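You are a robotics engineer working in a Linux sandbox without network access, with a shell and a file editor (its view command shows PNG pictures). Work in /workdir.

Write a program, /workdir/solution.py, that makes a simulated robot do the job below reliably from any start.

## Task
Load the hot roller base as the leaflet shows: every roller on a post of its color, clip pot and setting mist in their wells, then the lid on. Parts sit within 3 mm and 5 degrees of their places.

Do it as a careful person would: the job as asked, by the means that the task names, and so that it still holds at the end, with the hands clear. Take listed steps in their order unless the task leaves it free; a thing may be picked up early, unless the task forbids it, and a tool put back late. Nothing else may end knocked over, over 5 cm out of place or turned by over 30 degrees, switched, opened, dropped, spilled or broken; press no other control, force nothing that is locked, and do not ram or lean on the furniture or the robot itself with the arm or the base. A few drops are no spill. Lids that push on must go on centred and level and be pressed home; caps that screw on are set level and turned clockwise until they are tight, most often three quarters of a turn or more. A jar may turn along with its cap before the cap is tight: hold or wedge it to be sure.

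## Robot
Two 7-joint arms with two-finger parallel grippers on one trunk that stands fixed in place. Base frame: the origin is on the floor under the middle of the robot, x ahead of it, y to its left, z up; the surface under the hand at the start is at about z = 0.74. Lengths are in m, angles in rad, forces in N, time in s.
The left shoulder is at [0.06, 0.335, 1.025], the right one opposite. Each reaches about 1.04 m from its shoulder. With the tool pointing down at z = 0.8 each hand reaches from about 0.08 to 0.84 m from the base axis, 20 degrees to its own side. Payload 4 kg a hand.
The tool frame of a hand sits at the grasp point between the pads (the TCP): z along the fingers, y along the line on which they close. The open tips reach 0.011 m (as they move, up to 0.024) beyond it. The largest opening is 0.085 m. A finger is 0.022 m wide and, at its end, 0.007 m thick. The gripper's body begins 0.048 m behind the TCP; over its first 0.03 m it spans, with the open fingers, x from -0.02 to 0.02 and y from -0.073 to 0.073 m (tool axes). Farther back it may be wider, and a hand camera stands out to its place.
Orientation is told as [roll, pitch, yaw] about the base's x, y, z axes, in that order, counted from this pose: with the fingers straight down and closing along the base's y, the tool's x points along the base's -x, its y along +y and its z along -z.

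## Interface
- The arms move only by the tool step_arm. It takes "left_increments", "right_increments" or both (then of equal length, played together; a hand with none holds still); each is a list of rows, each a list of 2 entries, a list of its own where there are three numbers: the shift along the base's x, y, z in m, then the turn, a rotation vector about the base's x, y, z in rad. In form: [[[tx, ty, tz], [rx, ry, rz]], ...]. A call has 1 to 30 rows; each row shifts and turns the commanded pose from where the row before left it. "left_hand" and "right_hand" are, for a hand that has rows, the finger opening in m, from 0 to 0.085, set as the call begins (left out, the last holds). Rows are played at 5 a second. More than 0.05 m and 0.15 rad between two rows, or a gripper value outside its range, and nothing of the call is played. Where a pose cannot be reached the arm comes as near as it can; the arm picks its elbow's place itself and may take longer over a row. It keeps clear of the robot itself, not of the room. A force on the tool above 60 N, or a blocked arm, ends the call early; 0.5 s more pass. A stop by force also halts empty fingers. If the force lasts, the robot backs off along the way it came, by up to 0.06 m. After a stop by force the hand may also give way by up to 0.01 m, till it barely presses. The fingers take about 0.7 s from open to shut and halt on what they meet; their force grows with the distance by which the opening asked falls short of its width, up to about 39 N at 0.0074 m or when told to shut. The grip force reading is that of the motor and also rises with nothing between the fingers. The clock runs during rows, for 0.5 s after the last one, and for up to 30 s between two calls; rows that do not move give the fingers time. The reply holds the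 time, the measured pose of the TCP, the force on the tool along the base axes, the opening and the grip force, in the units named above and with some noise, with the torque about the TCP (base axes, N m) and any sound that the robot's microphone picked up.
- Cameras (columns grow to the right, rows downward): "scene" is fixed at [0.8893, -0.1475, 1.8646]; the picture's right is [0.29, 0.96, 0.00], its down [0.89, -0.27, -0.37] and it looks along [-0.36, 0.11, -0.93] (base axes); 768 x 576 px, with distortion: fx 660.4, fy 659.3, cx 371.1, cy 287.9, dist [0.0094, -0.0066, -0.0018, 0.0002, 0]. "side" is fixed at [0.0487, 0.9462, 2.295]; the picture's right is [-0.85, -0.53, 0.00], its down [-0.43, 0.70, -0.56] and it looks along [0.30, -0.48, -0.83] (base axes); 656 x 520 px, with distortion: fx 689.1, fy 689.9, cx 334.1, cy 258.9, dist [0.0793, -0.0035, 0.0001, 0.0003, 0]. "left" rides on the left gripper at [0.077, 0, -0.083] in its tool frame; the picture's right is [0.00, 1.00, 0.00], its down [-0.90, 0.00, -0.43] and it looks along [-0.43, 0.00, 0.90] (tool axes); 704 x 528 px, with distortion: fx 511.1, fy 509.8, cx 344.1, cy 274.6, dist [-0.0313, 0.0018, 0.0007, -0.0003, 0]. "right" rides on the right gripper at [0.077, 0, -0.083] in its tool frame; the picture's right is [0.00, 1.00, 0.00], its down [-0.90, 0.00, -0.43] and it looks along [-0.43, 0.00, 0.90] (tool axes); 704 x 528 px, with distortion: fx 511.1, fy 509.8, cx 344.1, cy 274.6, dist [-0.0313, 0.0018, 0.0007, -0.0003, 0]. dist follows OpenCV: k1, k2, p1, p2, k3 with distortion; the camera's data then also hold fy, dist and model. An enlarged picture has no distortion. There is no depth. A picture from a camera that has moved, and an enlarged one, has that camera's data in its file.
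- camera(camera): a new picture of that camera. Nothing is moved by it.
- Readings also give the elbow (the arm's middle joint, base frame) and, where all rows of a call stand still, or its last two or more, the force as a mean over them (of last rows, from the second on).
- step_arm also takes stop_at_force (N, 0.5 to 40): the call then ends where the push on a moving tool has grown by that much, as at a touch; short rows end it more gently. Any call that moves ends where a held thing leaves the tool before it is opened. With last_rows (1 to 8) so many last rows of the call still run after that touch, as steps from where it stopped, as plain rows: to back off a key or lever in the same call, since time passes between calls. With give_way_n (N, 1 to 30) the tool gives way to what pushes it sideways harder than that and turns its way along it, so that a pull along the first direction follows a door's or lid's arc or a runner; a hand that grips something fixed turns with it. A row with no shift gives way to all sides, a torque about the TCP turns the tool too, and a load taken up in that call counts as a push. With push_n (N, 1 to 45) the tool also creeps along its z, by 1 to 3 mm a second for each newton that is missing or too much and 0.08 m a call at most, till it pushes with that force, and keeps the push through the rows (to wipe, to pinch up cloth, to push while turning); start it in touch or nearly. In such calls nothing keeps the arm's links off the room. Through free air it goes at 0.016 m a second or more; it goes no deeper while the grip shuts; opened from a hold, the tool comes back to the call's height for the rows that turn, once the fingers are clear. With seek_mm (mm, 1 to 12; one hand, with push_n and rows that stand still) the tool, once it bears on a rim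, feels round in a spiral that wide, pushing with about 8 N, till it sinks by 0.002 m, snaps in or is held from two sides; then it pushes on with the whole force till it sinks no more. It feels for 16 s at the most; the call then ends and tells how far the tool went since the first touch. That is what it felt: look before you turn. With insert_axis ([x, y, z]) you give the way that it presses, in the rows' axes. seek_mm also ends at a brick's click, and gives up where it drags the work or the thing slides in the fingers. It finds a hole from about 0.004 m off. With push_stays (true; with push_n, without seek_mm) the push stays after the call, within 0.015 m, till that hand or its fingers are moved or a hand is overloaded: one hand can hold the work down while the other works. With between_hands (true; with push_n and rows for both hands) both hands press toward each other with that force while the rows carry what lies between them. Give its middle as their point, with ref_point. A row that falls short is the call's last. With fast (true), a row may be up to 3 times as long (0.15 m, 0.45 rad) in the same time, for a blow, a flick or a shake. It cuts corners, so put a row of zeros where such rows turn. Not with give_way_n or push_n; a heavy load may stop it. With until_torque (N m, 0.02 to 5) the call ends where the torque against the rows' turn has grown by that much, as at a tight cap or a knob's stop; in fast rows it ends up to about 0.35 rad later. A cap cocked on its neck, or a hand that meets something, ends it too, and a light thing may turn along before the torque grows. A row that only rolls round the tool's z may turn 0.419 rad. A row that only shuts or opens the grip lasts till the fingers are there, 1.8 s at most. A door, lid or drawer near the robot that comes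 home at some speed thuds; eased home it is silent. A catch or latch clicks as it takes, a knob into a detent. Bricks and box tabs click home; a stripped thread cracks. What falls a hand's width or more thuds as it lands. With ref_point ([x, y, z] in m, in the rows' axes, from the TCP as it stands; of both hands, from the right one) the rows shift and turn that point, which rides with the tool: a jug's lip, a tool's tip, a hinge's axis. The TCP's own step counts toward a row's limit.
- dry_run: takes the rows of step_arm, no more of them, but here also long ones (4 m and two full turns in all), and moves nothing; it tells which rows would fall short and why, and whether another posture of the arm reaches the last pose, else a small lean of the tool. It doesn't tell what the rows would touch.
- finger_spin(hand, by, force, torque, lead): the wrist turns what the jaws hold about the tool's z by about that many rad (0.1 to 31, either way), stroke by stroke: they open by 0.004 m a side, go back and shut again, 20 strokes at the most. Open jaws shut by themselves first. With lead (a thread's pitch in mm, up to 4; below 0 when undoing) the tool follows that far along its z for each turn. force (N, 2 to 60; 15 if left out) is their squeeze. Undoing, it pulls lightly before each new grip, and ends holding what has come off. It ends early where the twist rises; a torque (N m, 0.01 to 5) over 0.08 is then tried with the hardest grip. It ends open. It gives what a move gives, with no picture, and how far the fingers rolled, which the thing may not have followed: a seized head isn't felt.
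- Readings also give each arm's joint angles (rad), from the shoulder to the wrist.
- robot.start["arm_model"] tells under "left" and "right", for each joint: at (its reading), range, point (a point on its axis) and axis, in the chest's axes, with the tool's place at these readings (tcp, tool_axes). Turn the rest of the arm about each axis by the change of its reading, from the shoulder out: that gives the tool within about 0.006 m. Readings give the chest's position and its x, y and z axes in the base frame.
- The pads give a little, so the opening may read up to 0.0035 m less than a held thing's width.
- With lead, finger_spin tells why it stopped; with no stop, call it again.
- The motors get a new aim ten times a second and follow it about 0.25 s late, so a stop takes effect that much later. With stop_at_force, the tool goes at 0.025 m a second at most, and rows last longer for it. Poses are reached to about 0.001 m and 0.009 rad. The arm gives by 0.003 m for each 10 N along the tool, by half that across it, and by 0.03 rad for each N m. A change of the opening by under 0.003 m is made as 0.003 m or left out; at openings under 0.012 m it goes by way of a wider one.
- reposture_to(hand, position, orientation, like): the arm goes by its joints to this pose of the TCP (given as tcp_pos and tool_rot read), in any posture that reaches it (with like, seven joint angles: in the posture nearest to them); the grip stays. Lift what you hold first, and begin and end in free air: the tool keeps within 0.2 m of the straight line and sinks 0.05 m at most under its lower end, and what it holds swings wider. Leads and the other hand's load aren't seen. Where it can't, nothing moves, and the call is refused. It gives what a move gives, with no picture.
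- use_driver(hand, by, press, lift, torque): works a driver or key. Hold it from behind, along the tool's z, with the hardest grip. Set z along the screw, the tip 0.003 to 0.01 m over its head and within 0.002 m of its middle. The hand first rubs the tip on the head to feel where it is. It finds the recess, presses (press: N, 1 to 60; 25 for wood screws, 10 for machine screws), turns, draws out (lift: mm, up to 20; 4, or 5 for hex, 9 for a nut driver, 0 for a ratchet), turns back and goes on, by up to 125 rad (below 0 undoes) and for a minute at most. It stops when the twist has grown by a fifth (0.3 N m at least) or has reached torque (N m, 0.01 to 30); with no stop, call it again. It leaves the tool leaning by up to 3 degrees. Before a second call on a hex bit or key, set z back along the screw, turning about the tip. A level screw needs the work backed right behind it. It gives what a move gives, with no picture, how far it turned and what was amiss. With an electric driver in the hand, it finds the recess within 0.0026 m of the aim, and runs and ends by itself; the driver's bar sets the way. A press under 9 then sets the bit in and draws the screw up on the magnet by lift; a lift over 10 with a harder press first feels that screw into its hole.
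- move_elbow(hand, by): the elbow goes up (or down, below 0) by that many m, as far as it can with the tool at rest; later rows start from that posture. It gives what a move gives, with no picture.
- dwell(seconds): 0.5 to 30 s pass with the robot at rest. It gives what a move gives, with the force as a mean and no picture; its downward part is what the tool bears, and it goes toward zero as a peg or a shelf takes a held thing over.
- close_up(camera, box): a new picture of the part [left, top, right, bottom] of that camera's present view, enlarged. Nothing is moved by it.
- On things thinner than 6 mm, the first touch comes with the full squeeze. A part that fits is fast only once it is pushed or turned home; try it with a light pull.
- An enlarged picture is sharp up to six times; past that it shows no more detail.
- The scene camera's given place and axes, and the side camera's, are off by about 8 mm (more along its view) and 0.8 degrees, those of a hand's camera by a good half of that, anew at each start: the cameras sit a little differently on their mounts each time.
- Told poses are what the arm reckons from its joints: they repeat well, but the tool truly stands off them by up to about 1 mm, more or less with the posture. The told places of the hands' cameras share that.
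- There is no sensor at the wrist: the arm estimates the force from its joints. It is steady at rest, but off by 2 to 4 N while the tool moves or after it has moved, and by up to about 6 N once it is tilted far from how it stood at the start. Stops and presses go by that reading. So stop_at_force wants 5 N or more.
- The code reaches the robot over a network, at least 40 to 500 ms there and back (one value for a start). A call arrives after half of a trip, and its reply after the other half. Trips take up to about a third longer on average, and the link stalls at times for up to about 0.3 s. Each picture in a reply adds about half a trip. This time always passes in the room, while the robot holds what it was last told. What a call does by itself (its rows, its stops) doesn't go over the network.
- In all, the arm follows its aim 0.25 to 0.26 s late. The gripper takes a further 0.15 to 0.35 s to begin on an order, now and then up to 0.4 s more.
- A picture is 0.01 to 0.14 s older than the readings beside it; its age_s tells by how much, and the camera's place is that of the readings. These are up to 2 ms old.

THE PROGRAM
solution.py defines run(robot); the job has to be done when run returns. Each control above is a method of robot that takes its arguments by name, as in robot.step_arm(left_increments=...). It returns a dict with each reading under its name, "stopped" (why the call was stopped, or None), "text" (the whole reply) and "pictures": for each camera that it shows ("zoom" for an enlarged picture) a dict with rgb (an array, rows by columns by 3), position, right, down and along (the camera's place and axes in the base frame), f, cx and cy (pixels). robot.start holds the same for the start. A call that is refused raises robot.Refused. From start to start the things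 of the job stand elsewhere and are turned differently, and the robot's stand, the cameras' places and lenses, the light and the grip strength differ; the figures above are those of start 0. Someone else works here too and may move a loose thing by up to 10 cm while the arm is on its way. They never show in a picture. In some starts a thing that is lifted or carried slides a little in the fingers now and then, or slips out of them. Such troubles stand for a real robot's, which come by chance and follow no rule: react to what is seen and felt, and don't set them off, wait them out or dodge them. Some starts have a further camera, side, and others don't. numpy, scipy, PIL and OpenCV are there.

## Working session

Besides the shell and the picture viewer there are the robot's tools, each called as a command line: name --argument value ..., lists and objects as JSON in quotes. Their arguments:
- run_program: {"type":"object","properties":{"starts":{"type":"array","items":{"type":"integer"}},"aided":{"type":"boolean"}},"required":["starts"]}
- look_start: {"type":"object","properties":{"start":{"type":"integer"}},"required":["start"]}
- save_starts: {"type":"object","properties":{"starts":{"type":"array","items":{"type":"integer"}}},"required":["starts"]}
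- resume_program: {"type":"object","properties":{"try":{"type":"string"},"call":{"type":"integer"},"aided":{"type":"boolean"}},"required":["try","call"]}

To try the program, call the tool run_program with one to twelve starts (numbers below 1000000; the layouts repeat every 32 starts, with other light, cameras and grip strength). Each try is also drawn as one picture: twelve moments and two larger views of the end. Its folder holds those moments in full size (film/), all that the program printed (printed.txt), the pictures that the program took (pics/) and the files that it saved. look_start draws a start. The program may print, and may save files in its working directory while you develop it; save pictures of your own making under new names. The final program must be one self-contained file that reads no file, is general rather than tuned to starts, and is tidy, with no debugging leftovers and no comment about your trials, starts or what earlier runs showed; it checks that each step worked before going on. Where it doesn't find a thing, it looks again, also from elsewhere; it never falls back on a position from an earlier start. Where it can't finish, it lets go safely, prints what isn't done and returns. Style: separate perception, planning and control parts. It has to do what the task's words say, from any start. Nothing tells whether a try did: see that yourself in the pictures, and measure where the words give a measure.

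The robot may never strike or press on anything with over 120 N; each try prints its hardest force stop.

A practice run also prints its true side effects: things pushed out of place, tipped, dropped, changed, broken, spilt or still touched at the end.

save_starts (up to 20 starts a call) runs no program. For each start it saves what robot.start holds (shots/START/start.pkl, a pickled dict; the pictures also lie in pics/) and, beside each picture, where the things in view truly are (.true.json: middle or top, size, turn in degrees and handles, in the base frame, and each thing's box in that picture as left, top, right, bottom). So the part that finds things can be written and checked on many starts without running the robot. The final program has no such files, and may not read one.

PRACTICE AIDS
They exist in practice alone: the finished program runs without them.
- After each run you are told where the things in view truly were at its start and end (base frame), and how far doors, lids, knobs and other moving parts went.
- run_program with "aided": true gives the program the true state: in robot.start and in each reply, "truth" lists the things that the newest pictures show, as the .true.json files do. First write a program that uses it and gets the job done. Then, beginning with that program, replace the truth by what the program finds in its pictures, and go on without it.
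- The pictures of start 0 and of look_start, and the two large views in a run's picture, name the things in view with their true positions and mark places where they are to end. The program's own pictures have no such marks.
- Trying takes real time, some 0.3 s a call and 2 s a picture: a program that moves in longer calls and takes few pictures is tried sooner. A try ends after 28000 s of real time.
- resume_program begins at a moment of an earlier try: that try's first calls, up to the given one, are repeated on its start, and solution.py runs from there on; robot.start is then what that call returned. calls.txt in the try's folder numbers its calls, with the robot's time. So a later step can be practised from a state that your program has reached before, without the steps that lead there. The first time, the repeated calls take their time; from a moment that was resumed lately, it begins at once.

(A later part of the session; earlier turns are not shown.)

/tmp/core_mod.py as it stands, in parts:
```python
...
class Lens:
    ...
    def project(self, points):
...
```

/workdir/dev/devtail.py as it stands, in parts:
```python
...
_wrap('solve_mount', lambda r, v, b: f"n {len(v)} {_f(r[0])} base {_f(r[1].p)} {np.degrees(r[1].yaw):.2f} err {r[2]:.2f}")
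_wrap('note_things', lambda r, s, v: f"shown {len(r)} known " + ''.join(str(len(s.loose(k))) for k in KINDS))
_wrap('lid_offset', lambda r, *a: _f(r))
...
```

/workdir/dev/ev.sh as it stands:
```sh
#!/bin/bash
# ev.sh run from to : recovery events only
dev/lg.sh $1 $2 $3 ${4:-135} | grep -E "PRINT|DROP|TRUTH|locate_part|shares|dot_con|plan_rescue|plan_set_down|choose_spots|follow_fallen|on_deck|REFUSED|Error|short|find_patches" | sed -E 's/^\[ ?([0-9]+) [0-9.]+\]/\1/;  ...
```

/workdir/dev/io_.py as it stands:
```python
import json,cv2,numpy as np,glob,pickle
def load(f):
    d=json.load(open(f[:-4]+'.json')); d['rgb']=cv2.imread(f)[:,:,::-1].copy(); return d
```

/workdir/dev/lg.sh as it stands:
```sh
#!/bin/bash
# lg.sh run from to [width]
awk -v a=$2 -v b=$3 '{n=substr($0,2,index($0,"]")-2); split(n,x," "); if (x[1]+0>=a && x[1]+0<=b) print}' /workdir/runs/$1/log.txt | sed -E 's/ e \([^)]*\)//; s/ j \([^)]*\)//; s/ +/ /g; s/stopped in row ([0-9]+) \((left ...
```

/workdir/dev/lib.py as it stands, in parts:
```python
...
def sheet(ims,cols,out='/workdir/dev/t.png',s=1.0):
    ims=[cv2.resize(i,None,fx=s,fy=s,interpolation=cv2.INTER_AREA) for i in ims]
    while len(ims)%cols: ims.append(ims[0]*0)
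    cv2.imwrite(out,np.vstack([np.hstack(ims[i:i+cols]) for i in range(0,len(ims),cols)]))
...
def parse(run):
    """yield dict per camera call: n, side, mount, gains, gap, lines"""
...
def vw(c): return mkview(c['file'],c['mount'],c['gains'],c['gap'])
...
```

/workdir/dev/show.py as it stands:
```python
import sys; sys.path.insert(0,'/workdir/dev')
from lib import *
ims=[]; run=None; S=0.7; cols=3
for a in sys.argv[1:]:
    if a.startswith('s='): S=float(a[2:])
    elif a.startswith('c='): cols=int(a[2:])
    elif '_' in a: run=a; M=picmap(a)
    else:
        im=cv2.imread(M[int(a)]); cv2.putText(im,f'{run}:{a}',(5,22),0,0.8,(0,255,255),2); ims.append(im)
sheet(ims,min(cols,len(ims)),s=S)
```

run_program --starts '[32,35,41,43]' --aided true

```text
start 32: the program ran to its end; ended at 1289 s after 756 calls; force stops 0; side effects: none; picture: runs/015_start32/film.png
truly, at the start (base frame, m): hot roller base middle [0.518, -0.037, 0.787], turned -32.0 degrees; large hot roller middle [0.587, 0.286, 0.775], turned -90.0 degrees; large hot roller middle [0.527, 0.409, 0.775], turned -153.0 degrees; large hot roller middle [0.566, 0.164, 0.771], turned -171.0 degrees; large hot roller middle [0.587, 0.402, 0.775], turned -90.0 degrees; medium hot roller middle [0.647, 0.344, 0.775], turned -90.0 degrees; medium hot roller middle [0.45, 0.213, 0.771], turned 92.0 degrees; medium hot roller middle [0.455, 0.328, 0.771], turned 1.0 degrees; medium hot roller middle [0.587, 0.228, 0.775], turned -90.0 degrees; small hot roller middle [0.57, 0.335, 0.775], turned -34.0 degrees; small hot roller middle [0.647, 0.402, 0.775], turned -90.0 degrees; small hot roller middle [0.435, 0.431, 0.771], turned -164.0 degrees; small hot roller middle [0.683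, 0.161, 0.771], turned 33.0 degrees; clip pot middle [0.71, 0.411, 0.768], turned -19.0 degrees; setting mist middle [0.738, 0.208, 0.78], turned 26.0 degrees; roller set lid middle [0.608, -0.381, 0.794], turned -86.0 degrees
truly, at the end (base frame, m): hot roller base middle [0.517, -0.037, 0.787], turned -33.0 degrees; large hot roller middle [0.453, 0.07, 0.817], turned -80.0 degrees; large hot roller middle [0.546, 0.009, 0.817], turned 141.0 degrees; large hot roller middle [0.499, 0.04, 0.817], turned 76.0 degrees; large hot roller middle [0.594, -0.021, 0.817], turned -116.0 degrees; medium hot roller middle [0.423, 0.023, 0.817], turned -138.0 degrees; medium hot roller middle [0.47, -0.007, 0.817], turned 5.0 degrees; medium hot roller middle [0.517, -0.037, 0.817], turned -111.0 degrees; medium hot roller middle [0.565, -0.067, 0.817], turned -57.0 degrees; small hot roller middle [0.441, -0.054, 0.817], turned -120.0 degrees; small hot roller middle [0.535, -0.114, 0.817], turned -180.0 degrees; small hot roller middle [0.488, -0.084, 0.817], turned 118.0 degrees; small hot roller middle [0.393, -0.024, 0.817], turned -62.0 degrees; clip pot middle [0.631, -0.069, 0.798], turned -31.0 degrees; setting mist middle [0.593, -0.128, 0.81], turned -13.0 degrees; roller set lid middle [0.517, -0.037, 0.828], turned -32.0 degrees
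[48 90s] the large roller: DROPPED; trying again
[120 186s] the large roller: DROPPED; trying again
[251 398s] the medium roller: DROPPED; trying again
[505 857s] the small roller: DROPPED; trying again
[580 988s] the clip pot: DROPPED; trying again
[618 1036s] the setting mist: DROPPED; trying again
[751 1289s] The base is loaded and the lid is on.
calls 751 sim 1289 cpu 74

start 35: the program ran to its end; ended at 1696 s after 764 calls; force stops 0; side effects: hr large on the floor; picture: runs/015_start35/film.png
truly, at the start (base frame, m): hot roller base middle [0.585, 0.12, 0.787], turned -90.0 degrees; large hot roller middle [0.445, 0.378, 0.771], turned 172.0 degrees; large hot roller middle [0.584, 0.469, 0.775], turned 93.0 degrees; large hot roller middle [0.682, 0.317, 0.771], turned -163.0 degrees; large hot roller middle [0.587, 0.552, 0.775], turned -90.0 degrees; medium hot roller middle [0.487, 0.323, 0.771], turned -2.0 degrees; medium hot roller middle [0.528, 0.393, 0.775], turned 167.0 degrees; medium hot roller middle [0.447, 0.579, 0.771], turned 147.0 degrees; medium hot roller middle [0.587, 0.378, 0.775], turned -90.0 degrees; small hot roller middle [0.452, 0.475, 0.771], turned -139.0 degrees; small hot roller middle [0.686, 0.424, 0.775], turned 84.0 degrees; small hot roller middle [0.526, 0.567, 0.775], turned 120.0 degrees; small hot roller middle [0.692, 0.368, 0.775], turned 8.0 degrees; clip pot middle [0.673, 0.559, 0.768], turned -172.0 degrees; setting mist middle [0.734, 0.451, 0.78], turned -173.0 degrees; roller set lid middle [0.572, -0.228, 0.794], turned 91.0 degrees
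truly, at the end (base frame, m): hot roller base middle [0.585, 0.12, 0.787], turned -90.0 degrees; large hot roller middle [0.328, 0.472, 0.019], turned -167.0 degrees; large hot roller middle [0.641, 0.176, 0.817], turned 13.0 degrees; large hot roller middle [0.64, 0.12, 0.817], turned -157.0 degrees; large hot roller middle [0.64, 0.232, 0.817], turned -122.0 degrees; medium hot roller middle [0.487, 0.323, 0.771], turned -2.0 degrees; medium hot roller middle [0.528, 0.393, 0.775], turned 167.0 degrees; medium hot roller middle [0.447, 0.579, 0.771], turned 147.0 degrees; medium hot roller middle [0.587, 0.378, 0.775], turned -90.0 degrees; small hot roller middle [0.452, 0.475, 0.771], turned -139.0 degrees; small hot roller middle [0.686, 0.424, 0.775], turned 84.0 degrees; small hot roller middle [0.526, 0.567, 0.775], turned 120.0 degrees; small hot roller middle [0.692, 0.368, 0.775], turned 8.0 degrees; clip pot middle [0.673, 0.559, 0.768], turned -172.0 degrees; setting mist middle [0.734, 0.451, 0.78], turned -173.0 degrees; roller set lid middle [0.572, -0.228, 0.794], turned 91.0 degrees
[100 190s] the large roller: DROPPED; trying again
[194 376s] the large roller: none is to be found; trying again
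[274 561s] the large roller: none is to be found; trying again
[356 749s] the large roller: none is to be found; trying again
[437 937s] the large roller: none is to be found; trying again
[519 1126s] the large roller: none is to be found; trying again
[601 1317s] the large roller: none is to be found; trying again
[682 1504s] the large roller: none is to be found; trying again
[763 1691s] the large roller: none is to be found; trying again
[763 1691s] Giving up: the large roller did not work out.
[764 1696s] Not done: 1 x large roller, 4 x medium roller, 4 x small roller, 1 x clip pot, 1 x setting mist, lid
calls 764 sim 1696 cpu 231

start 41: the program ran to its end; ended at 2073 s after 1019 calls; force stops 0; side effects: none; picture: runs/015_start41/film.png
truly, at the start (base frame, m): hot roller base middle [0.63, 0.024, 0.787], turned -91.0 degrees; large hot roller middle [0.478, 0.472, 0.771], turned 73.0 degrees; large hot roller middle [0.565, 0.464, 0.775], turned 122.0 degrees; large hot roller middle [0.643, 0.336, 0.775], turned 61.0 degrees; large hot roller middle [0.637, 0.452, 0.775], turned -90.0 degrees; medium hot roller middle [0.738, 0.289, 0.775], turned 47.0 degrees; medium hot roller middle [0.577, 0.278, 0.775], turned -90.0 degrees; medium hot roller middle [0.51, 0.379, 0.771], turned -14.0 degrees; medium hot roller middle [0.472, 0.278, 0.771], turned 161.0 degrees; small hot roller middle [0.576, 0.352, 0.775], turned 103.0 degrees; small hot roller middle [0.74, 0.471, 0.775], turned 157.0 degrees; small hot roller middle [0.637, 0.394, 0.775], turned -90.0 degrees; small hot roller middle [0.772, 0.207, 0.771], turned 177.0 degrees; clip pot middle [0.778, 0.366, 0.768], turned -41.0 degrees; setting mist middle [0.615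, 0.218, 0.776], turned -104.0 degrees; roller set lid middle [0.598, -0.329, 0.794], turned -161.0 degrees
truly, at the end (base frame, m): hot roller base middle [0.628, 0.025, 0.787], turned -91.0 degrees; large hot roller middle [0.685, 0.137, 0.817], turned 38.0 degrees; large hot roller middle [0.684, 0.023, 0.817], turned 159.0 degrees; large hot roller middle [0.683, -0.033, 0.817], turned 31.0 degrees; large hot roller middle [0.684, 0.079, 0.817], turned 176.0 degrees; medium hot roller middle [0.628, 0.025, 0.817], turned 39.0 degrees; medium hot roller middle [0.63, 0.136, 0.817], turned -94.0 degrees; medium hot roller middle [0.629, 0.08, 0.817], turned -13.0 degrees; medium hot roller middle [0.628, -0.032, 0.817], turned 164.0 degrees; small hot roller middle [0.574, 0.025, 0.817], turned 57.0 degrees; small hot roller middle [0.573, 0.081, 0.817], turned 157.0 degrees; small hot roller middle [0.574, 0.137, 0.817], turned -120.0 degrees; small hot roller middle [0.573, -0.031, 0.817], turned 144.0 degrees; clip pot middle [0.662, -0.089, 0.798], turned 59.0 degrees; setting mist middle [0.592, -0.088, 0.81], turned -132.0 degrees; roller set lid middle [0.628, 0.026, 0.828], turned -91.0 degrees
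[61 130s] the large roller: DROPPED; trying again
[187 375s] the large roller: DROPPED; trying again
[322 632s] the medium roller: DROPPED; trying again
[345 698s] the medium roller: the fingers met something on the way down; trying again
[367 764s] the medium roller: the fingers met something on the way down; trying again
[391 826s] the medium roller: the fingers met something on the way down; trying again
[412 883s] the medium roller: the fingers met something on the way down; trying again
[472 1039s] the medium roller: a fallen part has rolled on; trying again
[549 1176s] the medium roller: DROPPED; trying again
[758 1509s] the clip pot: DROPPED; trying again
[810 1605s] the setting mist: DROPPED; trying again
[832 1665s] the setting mist: the fingers met something on the way down; trying again
[856 1733s] the setting mist: the fingers met something on the way down; trying again
[877 1789s] the setting mist: a fallen part has rolled on; trying again
[1014 2073s] The base is loaded and the lid is on.
calls 1014 sim 2073 cpu 169

start 43: the program ran to its end; ended at 3557 s after 1667 calls; force stops 0; side effects: none; picture: runs/015_start43/film.png
truly, at the start (base frame, m): hot roller base middle [0.519, 0.098, 0.787], turned -133.0 degrees; large hot roller middle [0.519, 0.383, 0.775], turned -84.0 degrees; large hot roller middle [0.527, 0.444, 0.775], turned -90.0 degrees; large hot roller middle [0.647, 0.328, 0.775], turned -90.0 degrees; large hot roller middle [0.467, 0.493, 0.771], turned 92.0 degrees; medium hot roller middle [0.657, 0.385, 0.775], turned -105.0 degrees; medium hot roller middle [0.527, 0.328, 0.775], turned -90.0 degrees; medium hot roller middle [0.527, 0.502, 0.775], turned -90.0 degrees; medium hot roller middle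 [0.581, 0.363, 0.775], turned -9.0 degrees; small hot roller middle [0.446, 0.423, 0.771], turned -175.0 degrees; small hot roller middle [0.644, 0.479, 0.775], turned -93.0 degrees; small hot roller middle [0.443, 0.314, 0.771], turned 171.0 degrees; small hot roller middle [0.741, 0.499, 0.775], turned -123.0 degrees; clip pot middle [0.732, 0.43, 0.768], turned -96.0 degrees; setting mist middle [0.739, 0.342, 0.78], turned -33.0 degrees; roller set lid middle [0.535, -0.274, 0.794], turned -72.0 degrees
truly, at the end (base frame, m): hot roller base middle [0.519, 0.098, 0.787], turned -133.0 degrees; large hot roller middle [0.598, 0.101, 0.817], turned 61.0 degrees; large hot roller middle [0.559, 0.06, 0.817], turned -103.0 degrees; large hot roller middle [0.637, 0.141, 0.817], turned -103.0 degrees; large hot roller middle [0.521, 0.02, 0.817], turned -75.0 degrees; medium hot roller middle [0.48, 0.058, 0.817], turned 107.0 degrees; medium hot roller middle [0.518, 0.098, 0.817], turned -92.0 degrees; medium hot roller middle [0.597, 0.18, 0.817], turned -125.0 degrees; medium hot roller middle [0.558, 0.139, 0.817], turned -14.0 degrees; small hot roller middle [0.517, 0.177, 0.817], turned 119.0 degrees; small hot roller middle [0.556, 0.217, 0.817], turned -120.0 degrees; small hot roller middle [0.479, 0.136, 0.817], turned 104.0 degrees; small hot roller middle [0.441, 0.095, 0.817], turned -119.0 degrees; clip pot middle [0.465, -0.008, 0.798], turned -46.0 degrees; setting mist middle [0.415, 0.04, 0.81], turned -169.0 degrees; roller set lid middle [0.519, 0.098, 0.828], turned 46.0 degrees
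[42 88s] the large roller: the fingers did not close on it; trying again
[60 120s] the large roller: DROPPED; trying again
[142 279s] the large roller: DROPPED; trying again
[479 1003s] the large roller: none is to be found; trying again
[559 1181s] the large roller: none is to be found; trying again
[639 1355s] the large roller: none is to be found; trying again
[719 1531s] the large roller: none is to be found; trying again
[840 1810s] the large roller: DROPPED; trying again
[959 2055s] the medium roller: DROPPED; trying again
[1094 2305s] the small roller: DROPPED; trying again
[1228 2592s] the small roller: DROPPED; trying again
[1301 2769s] the small roller: the left arm fell short of a pose; trying again
[1322 2833s] the small roller: it slipped out of the fingers; trying again
[1406 3009s] the clip pot: DROPPED; trying again
[1466 3159s] the clip pot: it slipped out of the fingers; trying again
[1508 3230s] the setting mist: DROPPED; trying again
[1633 3507s] the lid: it slipped out of the fingers; trying again
[1661 3556s] The base is loaded and the lid is on.
calls 1661 sim 3556 cpu 402
```

```bash
cd /workdir; dev/ev.sh 015_start43 142 780 125 | grep -vE "dot_con|find_patches|choose_spots" | cut -c1-110 | awk '!s[substr($0,5)]++' | head -90
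```

```text
142 DROP large (615.1 126.4 925.8)
142 PRINT the large: DROPPED; trying again
147 T large [0.568, 0.113, 0.817] yaw 64.0 tilt 180
153 shares (0.63 0.07)
153 locate_part large near (562 121 805) -> mid (571.8 110.7 818.1) ax (0.61 -0.63 -0.49)
193 plan_set_down (373.5 582.9 771.9) angles (96 -29 0) clear 17.3 ax (0.10 -0.99 0.00)
193 plan_rescue (560.3 122.6 837.3) angles (134 -0 0) w 37 clear 3.7 stand -119
196 shares (0.55 0.05)
196 follow_fallen (1.5 0.0 0.0)
200 plan_set_down (373.4 583.3 772.1) angles (96 -30 0) clear 17.0 ax (0.11 -0.99 0.00)
223 shares (0.81 0.00)
223 locate_part large near (384 535 759) -> mid (383.7 537.1 772.4) ax (0.00 -0.00 -1.00)
262 plan_set_down (372.1 -531.2 771.0) angles (-108 -35 0) clear 16.8 ax (0.31 0.95 0.00)
262 plan_rescue (382.9 529.0 768.2) angles (84 55 -0) w 37 clear 19.1 stand -125
266 shares (0.56 0.00)
266 follow_fallen (0.0 0.0 0.0)
270 plan_set_down (372.7 -531.2 771.1) angles (-108 -35 0) clear 16.8 ax (0.31 0.95 0.00)
282 T large [0.368, -0.533, 0.759] yaw 162.0 tilt 90
293 shares (0.86 0.00)
293 locate_part large near (367 -533 759) -> mid (367.7 -532.1 759.4) ax (0.31 0.95 0.00)
332 plan_set_down (364.0 -46.0 804.9) angles (-168 -35 -0) clear 20.0 ax (-0.00 -0.00 1.00)
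332 plan_rescue (374.2 -503.7 773.0) angles (-108 55 11) w 37 clear 19.8 stand -35
336 shares (0.96 0.00)
336 follow_fallen (-1.5 0.0 0.0)
340 plan_set_down (363.1 -46.2 804.0) angles (-168 -35 0) clear 19.4 ax (-0.00 -0.00 1.00)
352 T large [0.38, -0.044, 0.771] yaw 65.0 tilt 0
404 T large [0.38, -0.044, 0.903] yaw 65.0 tilt 0
406 T large [0.559, 0.07, 0.904] yaw 61.0 tilt 0
412 T large [0.598, 0.101, 0.817] yaw 61.0 tilt 0
427 T large [0.527, 0.444, 0.903] yaw -90.0 tilt 0
429 T large [0.518, 0.027, 0.903] yaw -104.0 tilt 3
431 T large [0.43, 0.178, 0.904] yaw -104.0 tilt 3
439 T large [0.559, 0.06, 0.819] yaw -104.0 tilt 2
479 PRINT the large: none is to be found; trying again
```

```bash
cd /workdir; dev/lg.sh 015_start43 142 480 | grep -E "note_things|slot_is|choose " | sed -E 's/^\[ ?([0-9]+) [0-9.]+\]/\1/; s/note_things //' | cut -c1-60 | awk '{k=$NF; if (k!=p) print; p=k}' | head -30; dev/ev.sh 015_start43 719 800 | grep -vE "dot_con|choose_spots" | cut -c1-110 | head -24; python3 dev/show.py 015_start43 196 217 219 221 223 266 s=0.6 c=3
```

```text
153 slot_is_filled 0 None
153 shown 2 known 14411
156 shown 2 known 24411
212 shown 5 known 14411
227 shown 11 known 24411
282 shown 0 known 14411
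297 shown 0 known 24411
358 slot_is_filled 0 None
361 shown 1 known 24411
394 choose slot 1 right large roller (378.3 -43.1 804.8) ang
397 shown 1 known 24411
417 slot_is_filled 1 True
417 choose slot 2 right large roller (526.2 443.6 804.8) ang
420 shown 4 known 14411
444 slot_is_filled 2 True
446 shown 2 known 04411
719 PRINT the large: none is to be found; trying again
789 find_patches purple (820 321 759)
800 shares (0.91 0.00)
800 locate_part large near (820 321 759) -> mid (835.7 336.6 759.3) ax (-0.72 -0.69 -0.00)Traceback (most recent call last):
  File "/workdir/dev/show.py", line 9, in <module>
    im=cv2.imread(M[int(a)]); cv2.putText(im,f'{run}:{a}',(5,22),0,0.8,(0,255,255),2); ims.append(im)
                  ~^^^^^^^^
KeyError: 217
```

View /workdir/dev/t.png

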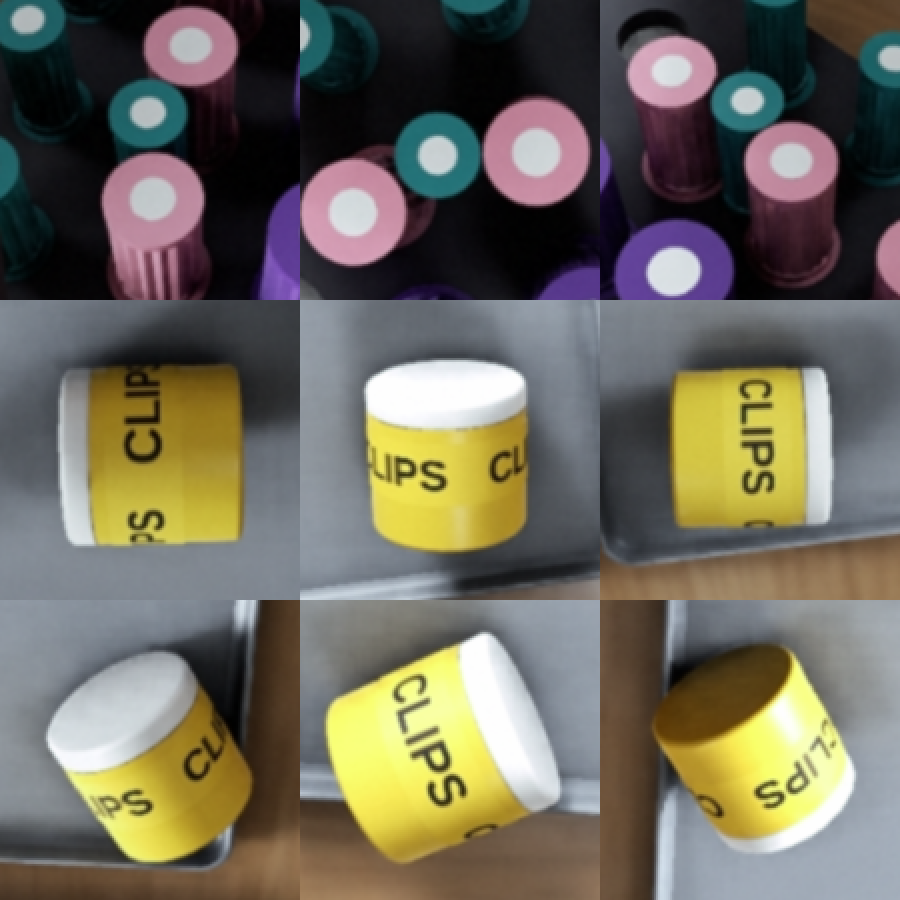

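```bash
cd /workdir; dev/ev.sh 015_start41 322 475 125 | grep -vE "dot_con|find_patches|choose_spots|set_down" | cut -c1-105 | head -44;  dev/ev.sh 015_start41 810 900 125 | grep -vE "dot_con|find_patches|choose_spots|set_down" | cut -c1-105 | head -30
```

```text
322 DROP medium (605.4 131.4 922.6)
322 PRINT the medium: DROPPED; trying again
327 T medium [0.638, 0.104, 0.801] yaw 57.0 tilt 90
334 shares (0.96 0.03)
334 locate_part medium near (640 104 802) -> mid (638.5 102.5 803.4) ax (-0.87 0.49 0.05)
340 plan_rescue None
340 plan_rescue None
340 plan_rescue (633.1 105.5 812.9) angles (151 -30 0) w 31 clear -3.2 stand 57
344 shares (0.98 0.02)
344 follow_fallen (0.0 1.5 0.0)
345 PRINT the medium: the fingers met something on the way down; trying again
357 shares (0.97 0.03)
357 locate_part medium near (640 104 802) -> mid (638.4 103.0 803.1) ax (0.87 -0.50 -0.04)
363 plan_rescue None
363 plan_rescue None
363 plan_rescue (636.9 103.8 813.1) angles (-30 15 0) w 31 clear -3.0 stand 107
366 shares (0.94 0.01)
366 follow_fallen (-1.5 1.5 0.0)
367 PRINT the medium: the fingers met something on the way down; trying again
379 shares (0.96 0.02)
379 locate_part medium near (639 104 802) -> mid (637.5 102.6 804.2) ax (0.88 -0.48 -0.06)
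385 plan_rescue None
385 plan_rescue None
385 plan_rescue (649.5 96.1 811.7) angles (-28 45 -0) w 31 clear -3.1 stand 139
388 shares (0.95 0.00)
388 follow_fallen (0.0 0.0 0.0)
391 PRINT the medium: the fingers met something on the way down; trying again
403 shares (0.99 0.03)
403 locate_part medium near (639 104 802) -> mid (638.3 103.0 803.2) ax (0.86 -0.51 -0.04)
408 plan_rescue None
408 plan_rescue None
408 plan_rescue (619.7 114.1 814.1) angles (-31 15 -0) w 31 clear -3.3 stand 107
411 shares (0.94 0.00)
411 follow_fallen (-1.5 1.5 0.0)
412 PRINT the medium: the fingers met something on the way down; trying again
424 shares (0.96 0.03)
424 locate_part medium near (639 104 802) -> mid (639.2 102.8 802.7) ax (0.86 -0.51 -0.03)
430 plan_rescue None
430 plan_rescue None
430 plan_rescue (653.8 86.4 818.1) angles (148 -0 -22) w 31 clear -3.0 stand -92
434 shares (0.99 0.00)
434 follow_fallen (0.0 0.0 0.0)
440 REFUSED reposture_to it found no way there; nothing moved
451 T medium [0.413, 0.091, 0.756] yaw 174.0 tilt 90
810 DROP setting mist (601.1 88.6 925.3)
810 PRINT the setting mist: DROPPED; trying again
815 T setting mist [0.6, 0.1, 0.801] yaw 0.0 tilt 90
821 shares (0.68 0.00)
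821 locate_part setting mist near (599 123 801) -> mid (599.1 100.8 801.5) ax (-0.01 -1.00 0.00)
826 plan_rescue None
826 plan_rescue None
826 plan_rescue (599.2 108.1 812.0) angles (89 -0 0) w 30 clear -2.5 stand -90
829 shares (0.47 0.00)
829 follow_fallen (1.5 0.0 0.0)
832 PRINT the setting mist: the fingers met something on the way down; trying again
844 shares (0.69 0.00)
844 locate_part setting mist near (599 123 801) -> mid (598.8 100.7 801.5) ax (-0.02 -1.00 0.00)
850 plan_rescue None
850 plan_rescue None
850 plan_rescue (599.0 108.0 812.0) angles (-91 -0 -0) w 30 clear -2.2 stand 90
853 shares (0.71 0.01)
853 follow_fallen (0.0 0.0 0.0)
856 PRINT the setting mist: the fingers met something on the way down; trying again
868 shares (0.71 0.00)
868 locate_part setting mist near (599 123 801) -> mid (601.2 100.4 801.6) ax (0.08 -1.00 0.00)
873 plan_rescue None
873 plan_rescue None
873 plan_rescue (593.4 108.0 818.8) angles (95 -5 -23) w 30 clear -2.7 stand -95
877 shares (-0.00 0.01)
877 follow_fallen None
877 PRINT the setting mist: a fallen part has rolled on; trying again
888 shares (0.65 0.00)
888 locate_part setting mist near (598 123 801) -> mid (598.9 100.3 801.5) ax (-0.01 -1.00 0.00)
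893 plan_rescue None
```

```bash
cd /workdir; f(){ awk -v a=$2 -v b=$3 '{n=substr($0,2,index($0,"]")-2); split(n,x," "); if (x[1]+0>=a && x[1]+0<=b) print}' runs/$1/log.txt | sed -E 's/ +/ /g' | grep -vE "shares|dot_c|note_th|choose_sp" | cut -c1-${4:-200}; }; f 015_start43 1296 1302 230; echo; f 015_start43 1319 1322 170; echo; f 015_start43 1463 1466 170; echo;  f 015_start43 1631 1640 150; echo; f 015_start43 38 42 150
```

```text
[1296 2757.5] l e (0.5 -0.3 0.3) 9 F (510.9 359.2 801.1) f (0.0 -2.0 0.4) gap 0.0384 j (0.0 0.6 0.1 2.2 0.3 0.1 2.6) 
[1297 2759.7] l e (0.6 0.1 0.5) 7 F (510.1 360.0 771.2) f (-0.4 -0.3 0.5) gap 0.0384 j (0.1 0.6 0.1 2.2 0.3 -0.0 2.6) 
[1298 2762.1] l e (0.3 0.6 0.8) 5 (509.8 360.5 771.5) f (1.4 0.0 0.2) gap 0.0244 j (0.1 0.6 0.1 2.2 0.3 -0.0 2.6) 
[1299 2764.3] l e (0.4 0.4 1.2) 7 (509.9 360.3 900.4) f (0.8 -1.6 -0.7) gap 0.0244 j (-0.1 0.3 -0.1 2.1 0.2 0.4 2.7) 
[1299 2764.3] plan_set_down (570.4 456.2 800.9) angles (60 69 -0) clear 20.0 ax (-0.00 -0.00 1.00)
[1300 2766.0] l e (0.2 0.3 0.9) 4 (509.7 360.2 999.7) f (0.3 0.2 -0.4) gap 0.0244 j (-0.2 0.2 -0.2 1.9 0.1 0.7 2.8) 
[1300 2766.0] REFUSED reposture_to it found no way there; nothing moved
[1301 2769.1] l e (-38.0 -59.1 0.0) 23 (532.5 395.7 999.1) f (1.1 -0.9 -0.1) gap 0.0244 j (-0.6 1.1 -1.7 1.2 1.2 2.0 3.1) left hand out of reach, approached as far as the arm can: row 9 (row 9: joint 6, 7 at its end (1 is at the s
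[1301 2769.1] PRINT the small roller: the left arm fell short of a pose; trying again
[1302 2775.4] reposture_to left (509.4 361.4 1000.4) j (-0.1 0.2 -0.1 1.9 0.1 0.7 2.9) 

[1319 2826.8] l e (-0.6 -0.6 -0.6) 8 F (529.4 363.6 801.4) f (-0.2 -0.6 0.2) gap 0.0384 j (-0.0 0.6 0.0 2.1 0.4 0.1 2.6) 
[1320 2828.9] l e (-0.7 -0.9 -1.4) 6 F (528.9 364.0 770.8) f (0.4 -2.8 -1.5) gap 0.0384 j (0.0 0.7 0.1 2.1 0.4 0.0 2.6) 
[1321 2831.3] l e (-0.9 -0.4 -1.0) 5 (528.7 364.5 771.2) f (0.3 -2.8 -1.2) gap 0.0244 j (0.0 0.7 0.1 2.1 0.4 0.0 2.6) 
[1322 2832.8] l e (-1.4 -0.3 -43.1) 7 (528.2 364.6 858.4) f (1.0 -2.0 -1.4) gap 0.0184 j (-0.1 0.4 -0.1 2.1 0.3 0.3 2.7) stopped in row 5 (left hand): the held thing left
[1322 2832.8] PRINT the small roller: it slipped out of the fingers; trying again

[1463 3152.9] l e (-0.4 0.7 -0.1) 9 F (588.4 451.2 805.5) f (1.4 0.2 -2.3) gap 0.0636 j (2.6 -1.2 2.5 0.8 0.4 1.6 -0.4) 
[1464 3155.1] l e (0.0 0.4 -1.0) 7 F (589.0 450.8 774.6) f (2.6 -0.4 -1.5) gap 0.0636 j (2.6 -1.2 2.5 0.9 0.4 1.6 -0.4) 
[1465 3157.3] l e (-0.1 0.6 -0.1) 5 (588.9 451.0 775.5) f (3.0 -0.2 -1.7) gap 0.0492 j (2.6 -1.2 2.5 0.9 0.4 1.6 -0.4) 
[1466 3159.1] l e (0.0 0.5 -18.1) 7 (589.0 450.9 884.3) f (4.8 -0.8 -0.5) gap 0.0432 j (2.7 -1.1 2.5 0.8 0.4 1.8 -0.4) stopped in row 6 (left hand): the held thing left t
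[1466 3159.1] PRINT the clip pot: it slipped out of the fingers; trying again

[1631 3503.2] r e (0.1 -1.9 0.4) 7 F (533.0 -269.5 852.9) f (1.0 -2.0 0.3) gap 0.034 j (0.4 0.6 0.1 1.7 0.4 0.8 -1.8) 
[1632 3505.6] r e (-0.1 -1.9 0.4) 5 (532.8 -269.5 852.9) f (0.0 -0.8 1.5) gap 0.014 j (0.4 0.6 0.1 1.7 0.4 0.8 -1.8) 
[1633 3506.9] r e (-0.1 -1.6 -58.5) 7 (532.8 -269.2 925.4) f (1.7 -1.5 -1.3) gap 0.0064 j (0.4 0.5 0.1 1.7 0.3 1.0 -1.8) stopped in row 4 (right hand)
[1633 3506.9] PRINT the lid: it slipped out of the fingers; trying again
[1634 3509.0] r e (-0.1 0.0 -0.2) 4 (532.7 -269.2 925.2) f (1.6 -1.3 -1.1) gap 0.0212 j (0.4 0.5 0.1 1.7 0.3 1.0 -1.8) 
[1635 3512.4] r e (-0.2 0.3 0.7) 12 (503.4 -277.6 1100.7) f (1.1 -2.2 -0.6) gap 0.0212 j (0.1 0.0 -0.0 1.8 -0.0 0.9 0.0) 
[1636 3512.4] camera right
[1636 3512.4] track_lid (536.8 -276.6 847.3) yaw 108.47 ax (-0.0 -0.0) hits 374/381 first 112/112
[1636 3512.4] find_lid (536.8 -276.6 847.3) yaw 108.47 ax (-0.0 -0.0) hits 374/381 first 112/112
[1636 3512.4] track_lid (537.8 -279.0 882.3) yaw 109.02 ax (-0.0 0.0) hits 105/380 first 69/112
[1636 3512.4] find_lid None
[1637 3516.3] r e (-0.2 0.9 -0.3) 12 (535.9 -270.8 921.9) f (0.8 -0.5 -1.2) gap 0.0332 j (0.5 0.5 0.2 1.6 0.3 1.0 -1.7) 
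[1638 3516.3] camera right
[1638 3516.3] track_lid (536.6 -276.2 847.4) yaw 108.43 ax (-0.0 0.0) hits 264/275 first 106/112
[1639 3518.2] r e (-0.0 0.4 -0.2) 3 (535.7 -271.5 883.1) f (2.1 -1.2 -0.7) gap 0.0332 j (0.5 0.6 0.2 1.7 0.3 0.9 -1.7) 
[1640 3519.4] r e (0.1 0.1 -0.0) 2 (535.6 -271.3 883.3) f (2.1 0.0 -0.2) gap 0.0332 j (0.5 0.6 0.2 1.7 0.3 0.9 -1.7) 

[ 38 81.5] camera left
[ 39 83.0] l e (0.6 1.5 43.0) 9 F (468.2 493.3 837.6) f (1.0 -3.1 -0.6) gap 0.0504 j (2.6 -0.4 3.1 2.3 1.1 -0.0 -1.1) left hand out of reach, approach
[ 40 83.0] camera left
[ 40 83.0] track_held_top large roller (466.4 493.4 802.0) yaw 0.00 ax (0.0 -0.0) hits 80/80 first 48/48 d (-1.7 -0.3 2.4)
[ 41 85.7] l e (0.1 -0.2 0.1) 5 (468.3 493.1 837.7) f (1.0 -2.7 -0.2) gap 0.0304 j (2.6 -0.4 3.1 2.3 1.1 -0.0 -1.1) 
[ 42 87.7] l e (0.1 -0.1 0.1) 4 (468.3 493.2 837.7) f (0.9 -3.0 -0.5) gap 0.0504 j (2.6 -0.4 3.1 2.3 1.1 -0.0 -1.1) 
[ 42 87.7] PRINT the large roller: the fingers did not close on it; trying again
```

```bash
cd /workdir; cat > dev/b3.py <<'EOF'
from lib import *
ims=[]
def crop(P,n,p,h=90):
    v=vw(P[n]); u=v.project(np.array(p)).astype(int); im=np.clip(v.rgb[:,:,::-1],0,255).astype(np.uint8)
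    im=cv2.copyMakeBorder(im,h,h,h,h,0); return im[u[1]:u[1]+2*h,u[0]:u[0]+2*h]
P=parse('015_start43'); ims+=[crop(P,n,[0.568,0.113,0.817]) for n in P if 143<n<154]
P=parse('015_start41'); ims+=[crop(P,n,[0.638,0.104,0.801]) for n in P if 323<n<335]
ims+=[crop(P,n,[0.6,0.1,0.801]) for n in P if 811<n<822]
sheet(ims,3,s=1.6)
EOF
cd dev; python3 b3.py
```

```text
(no output)
```

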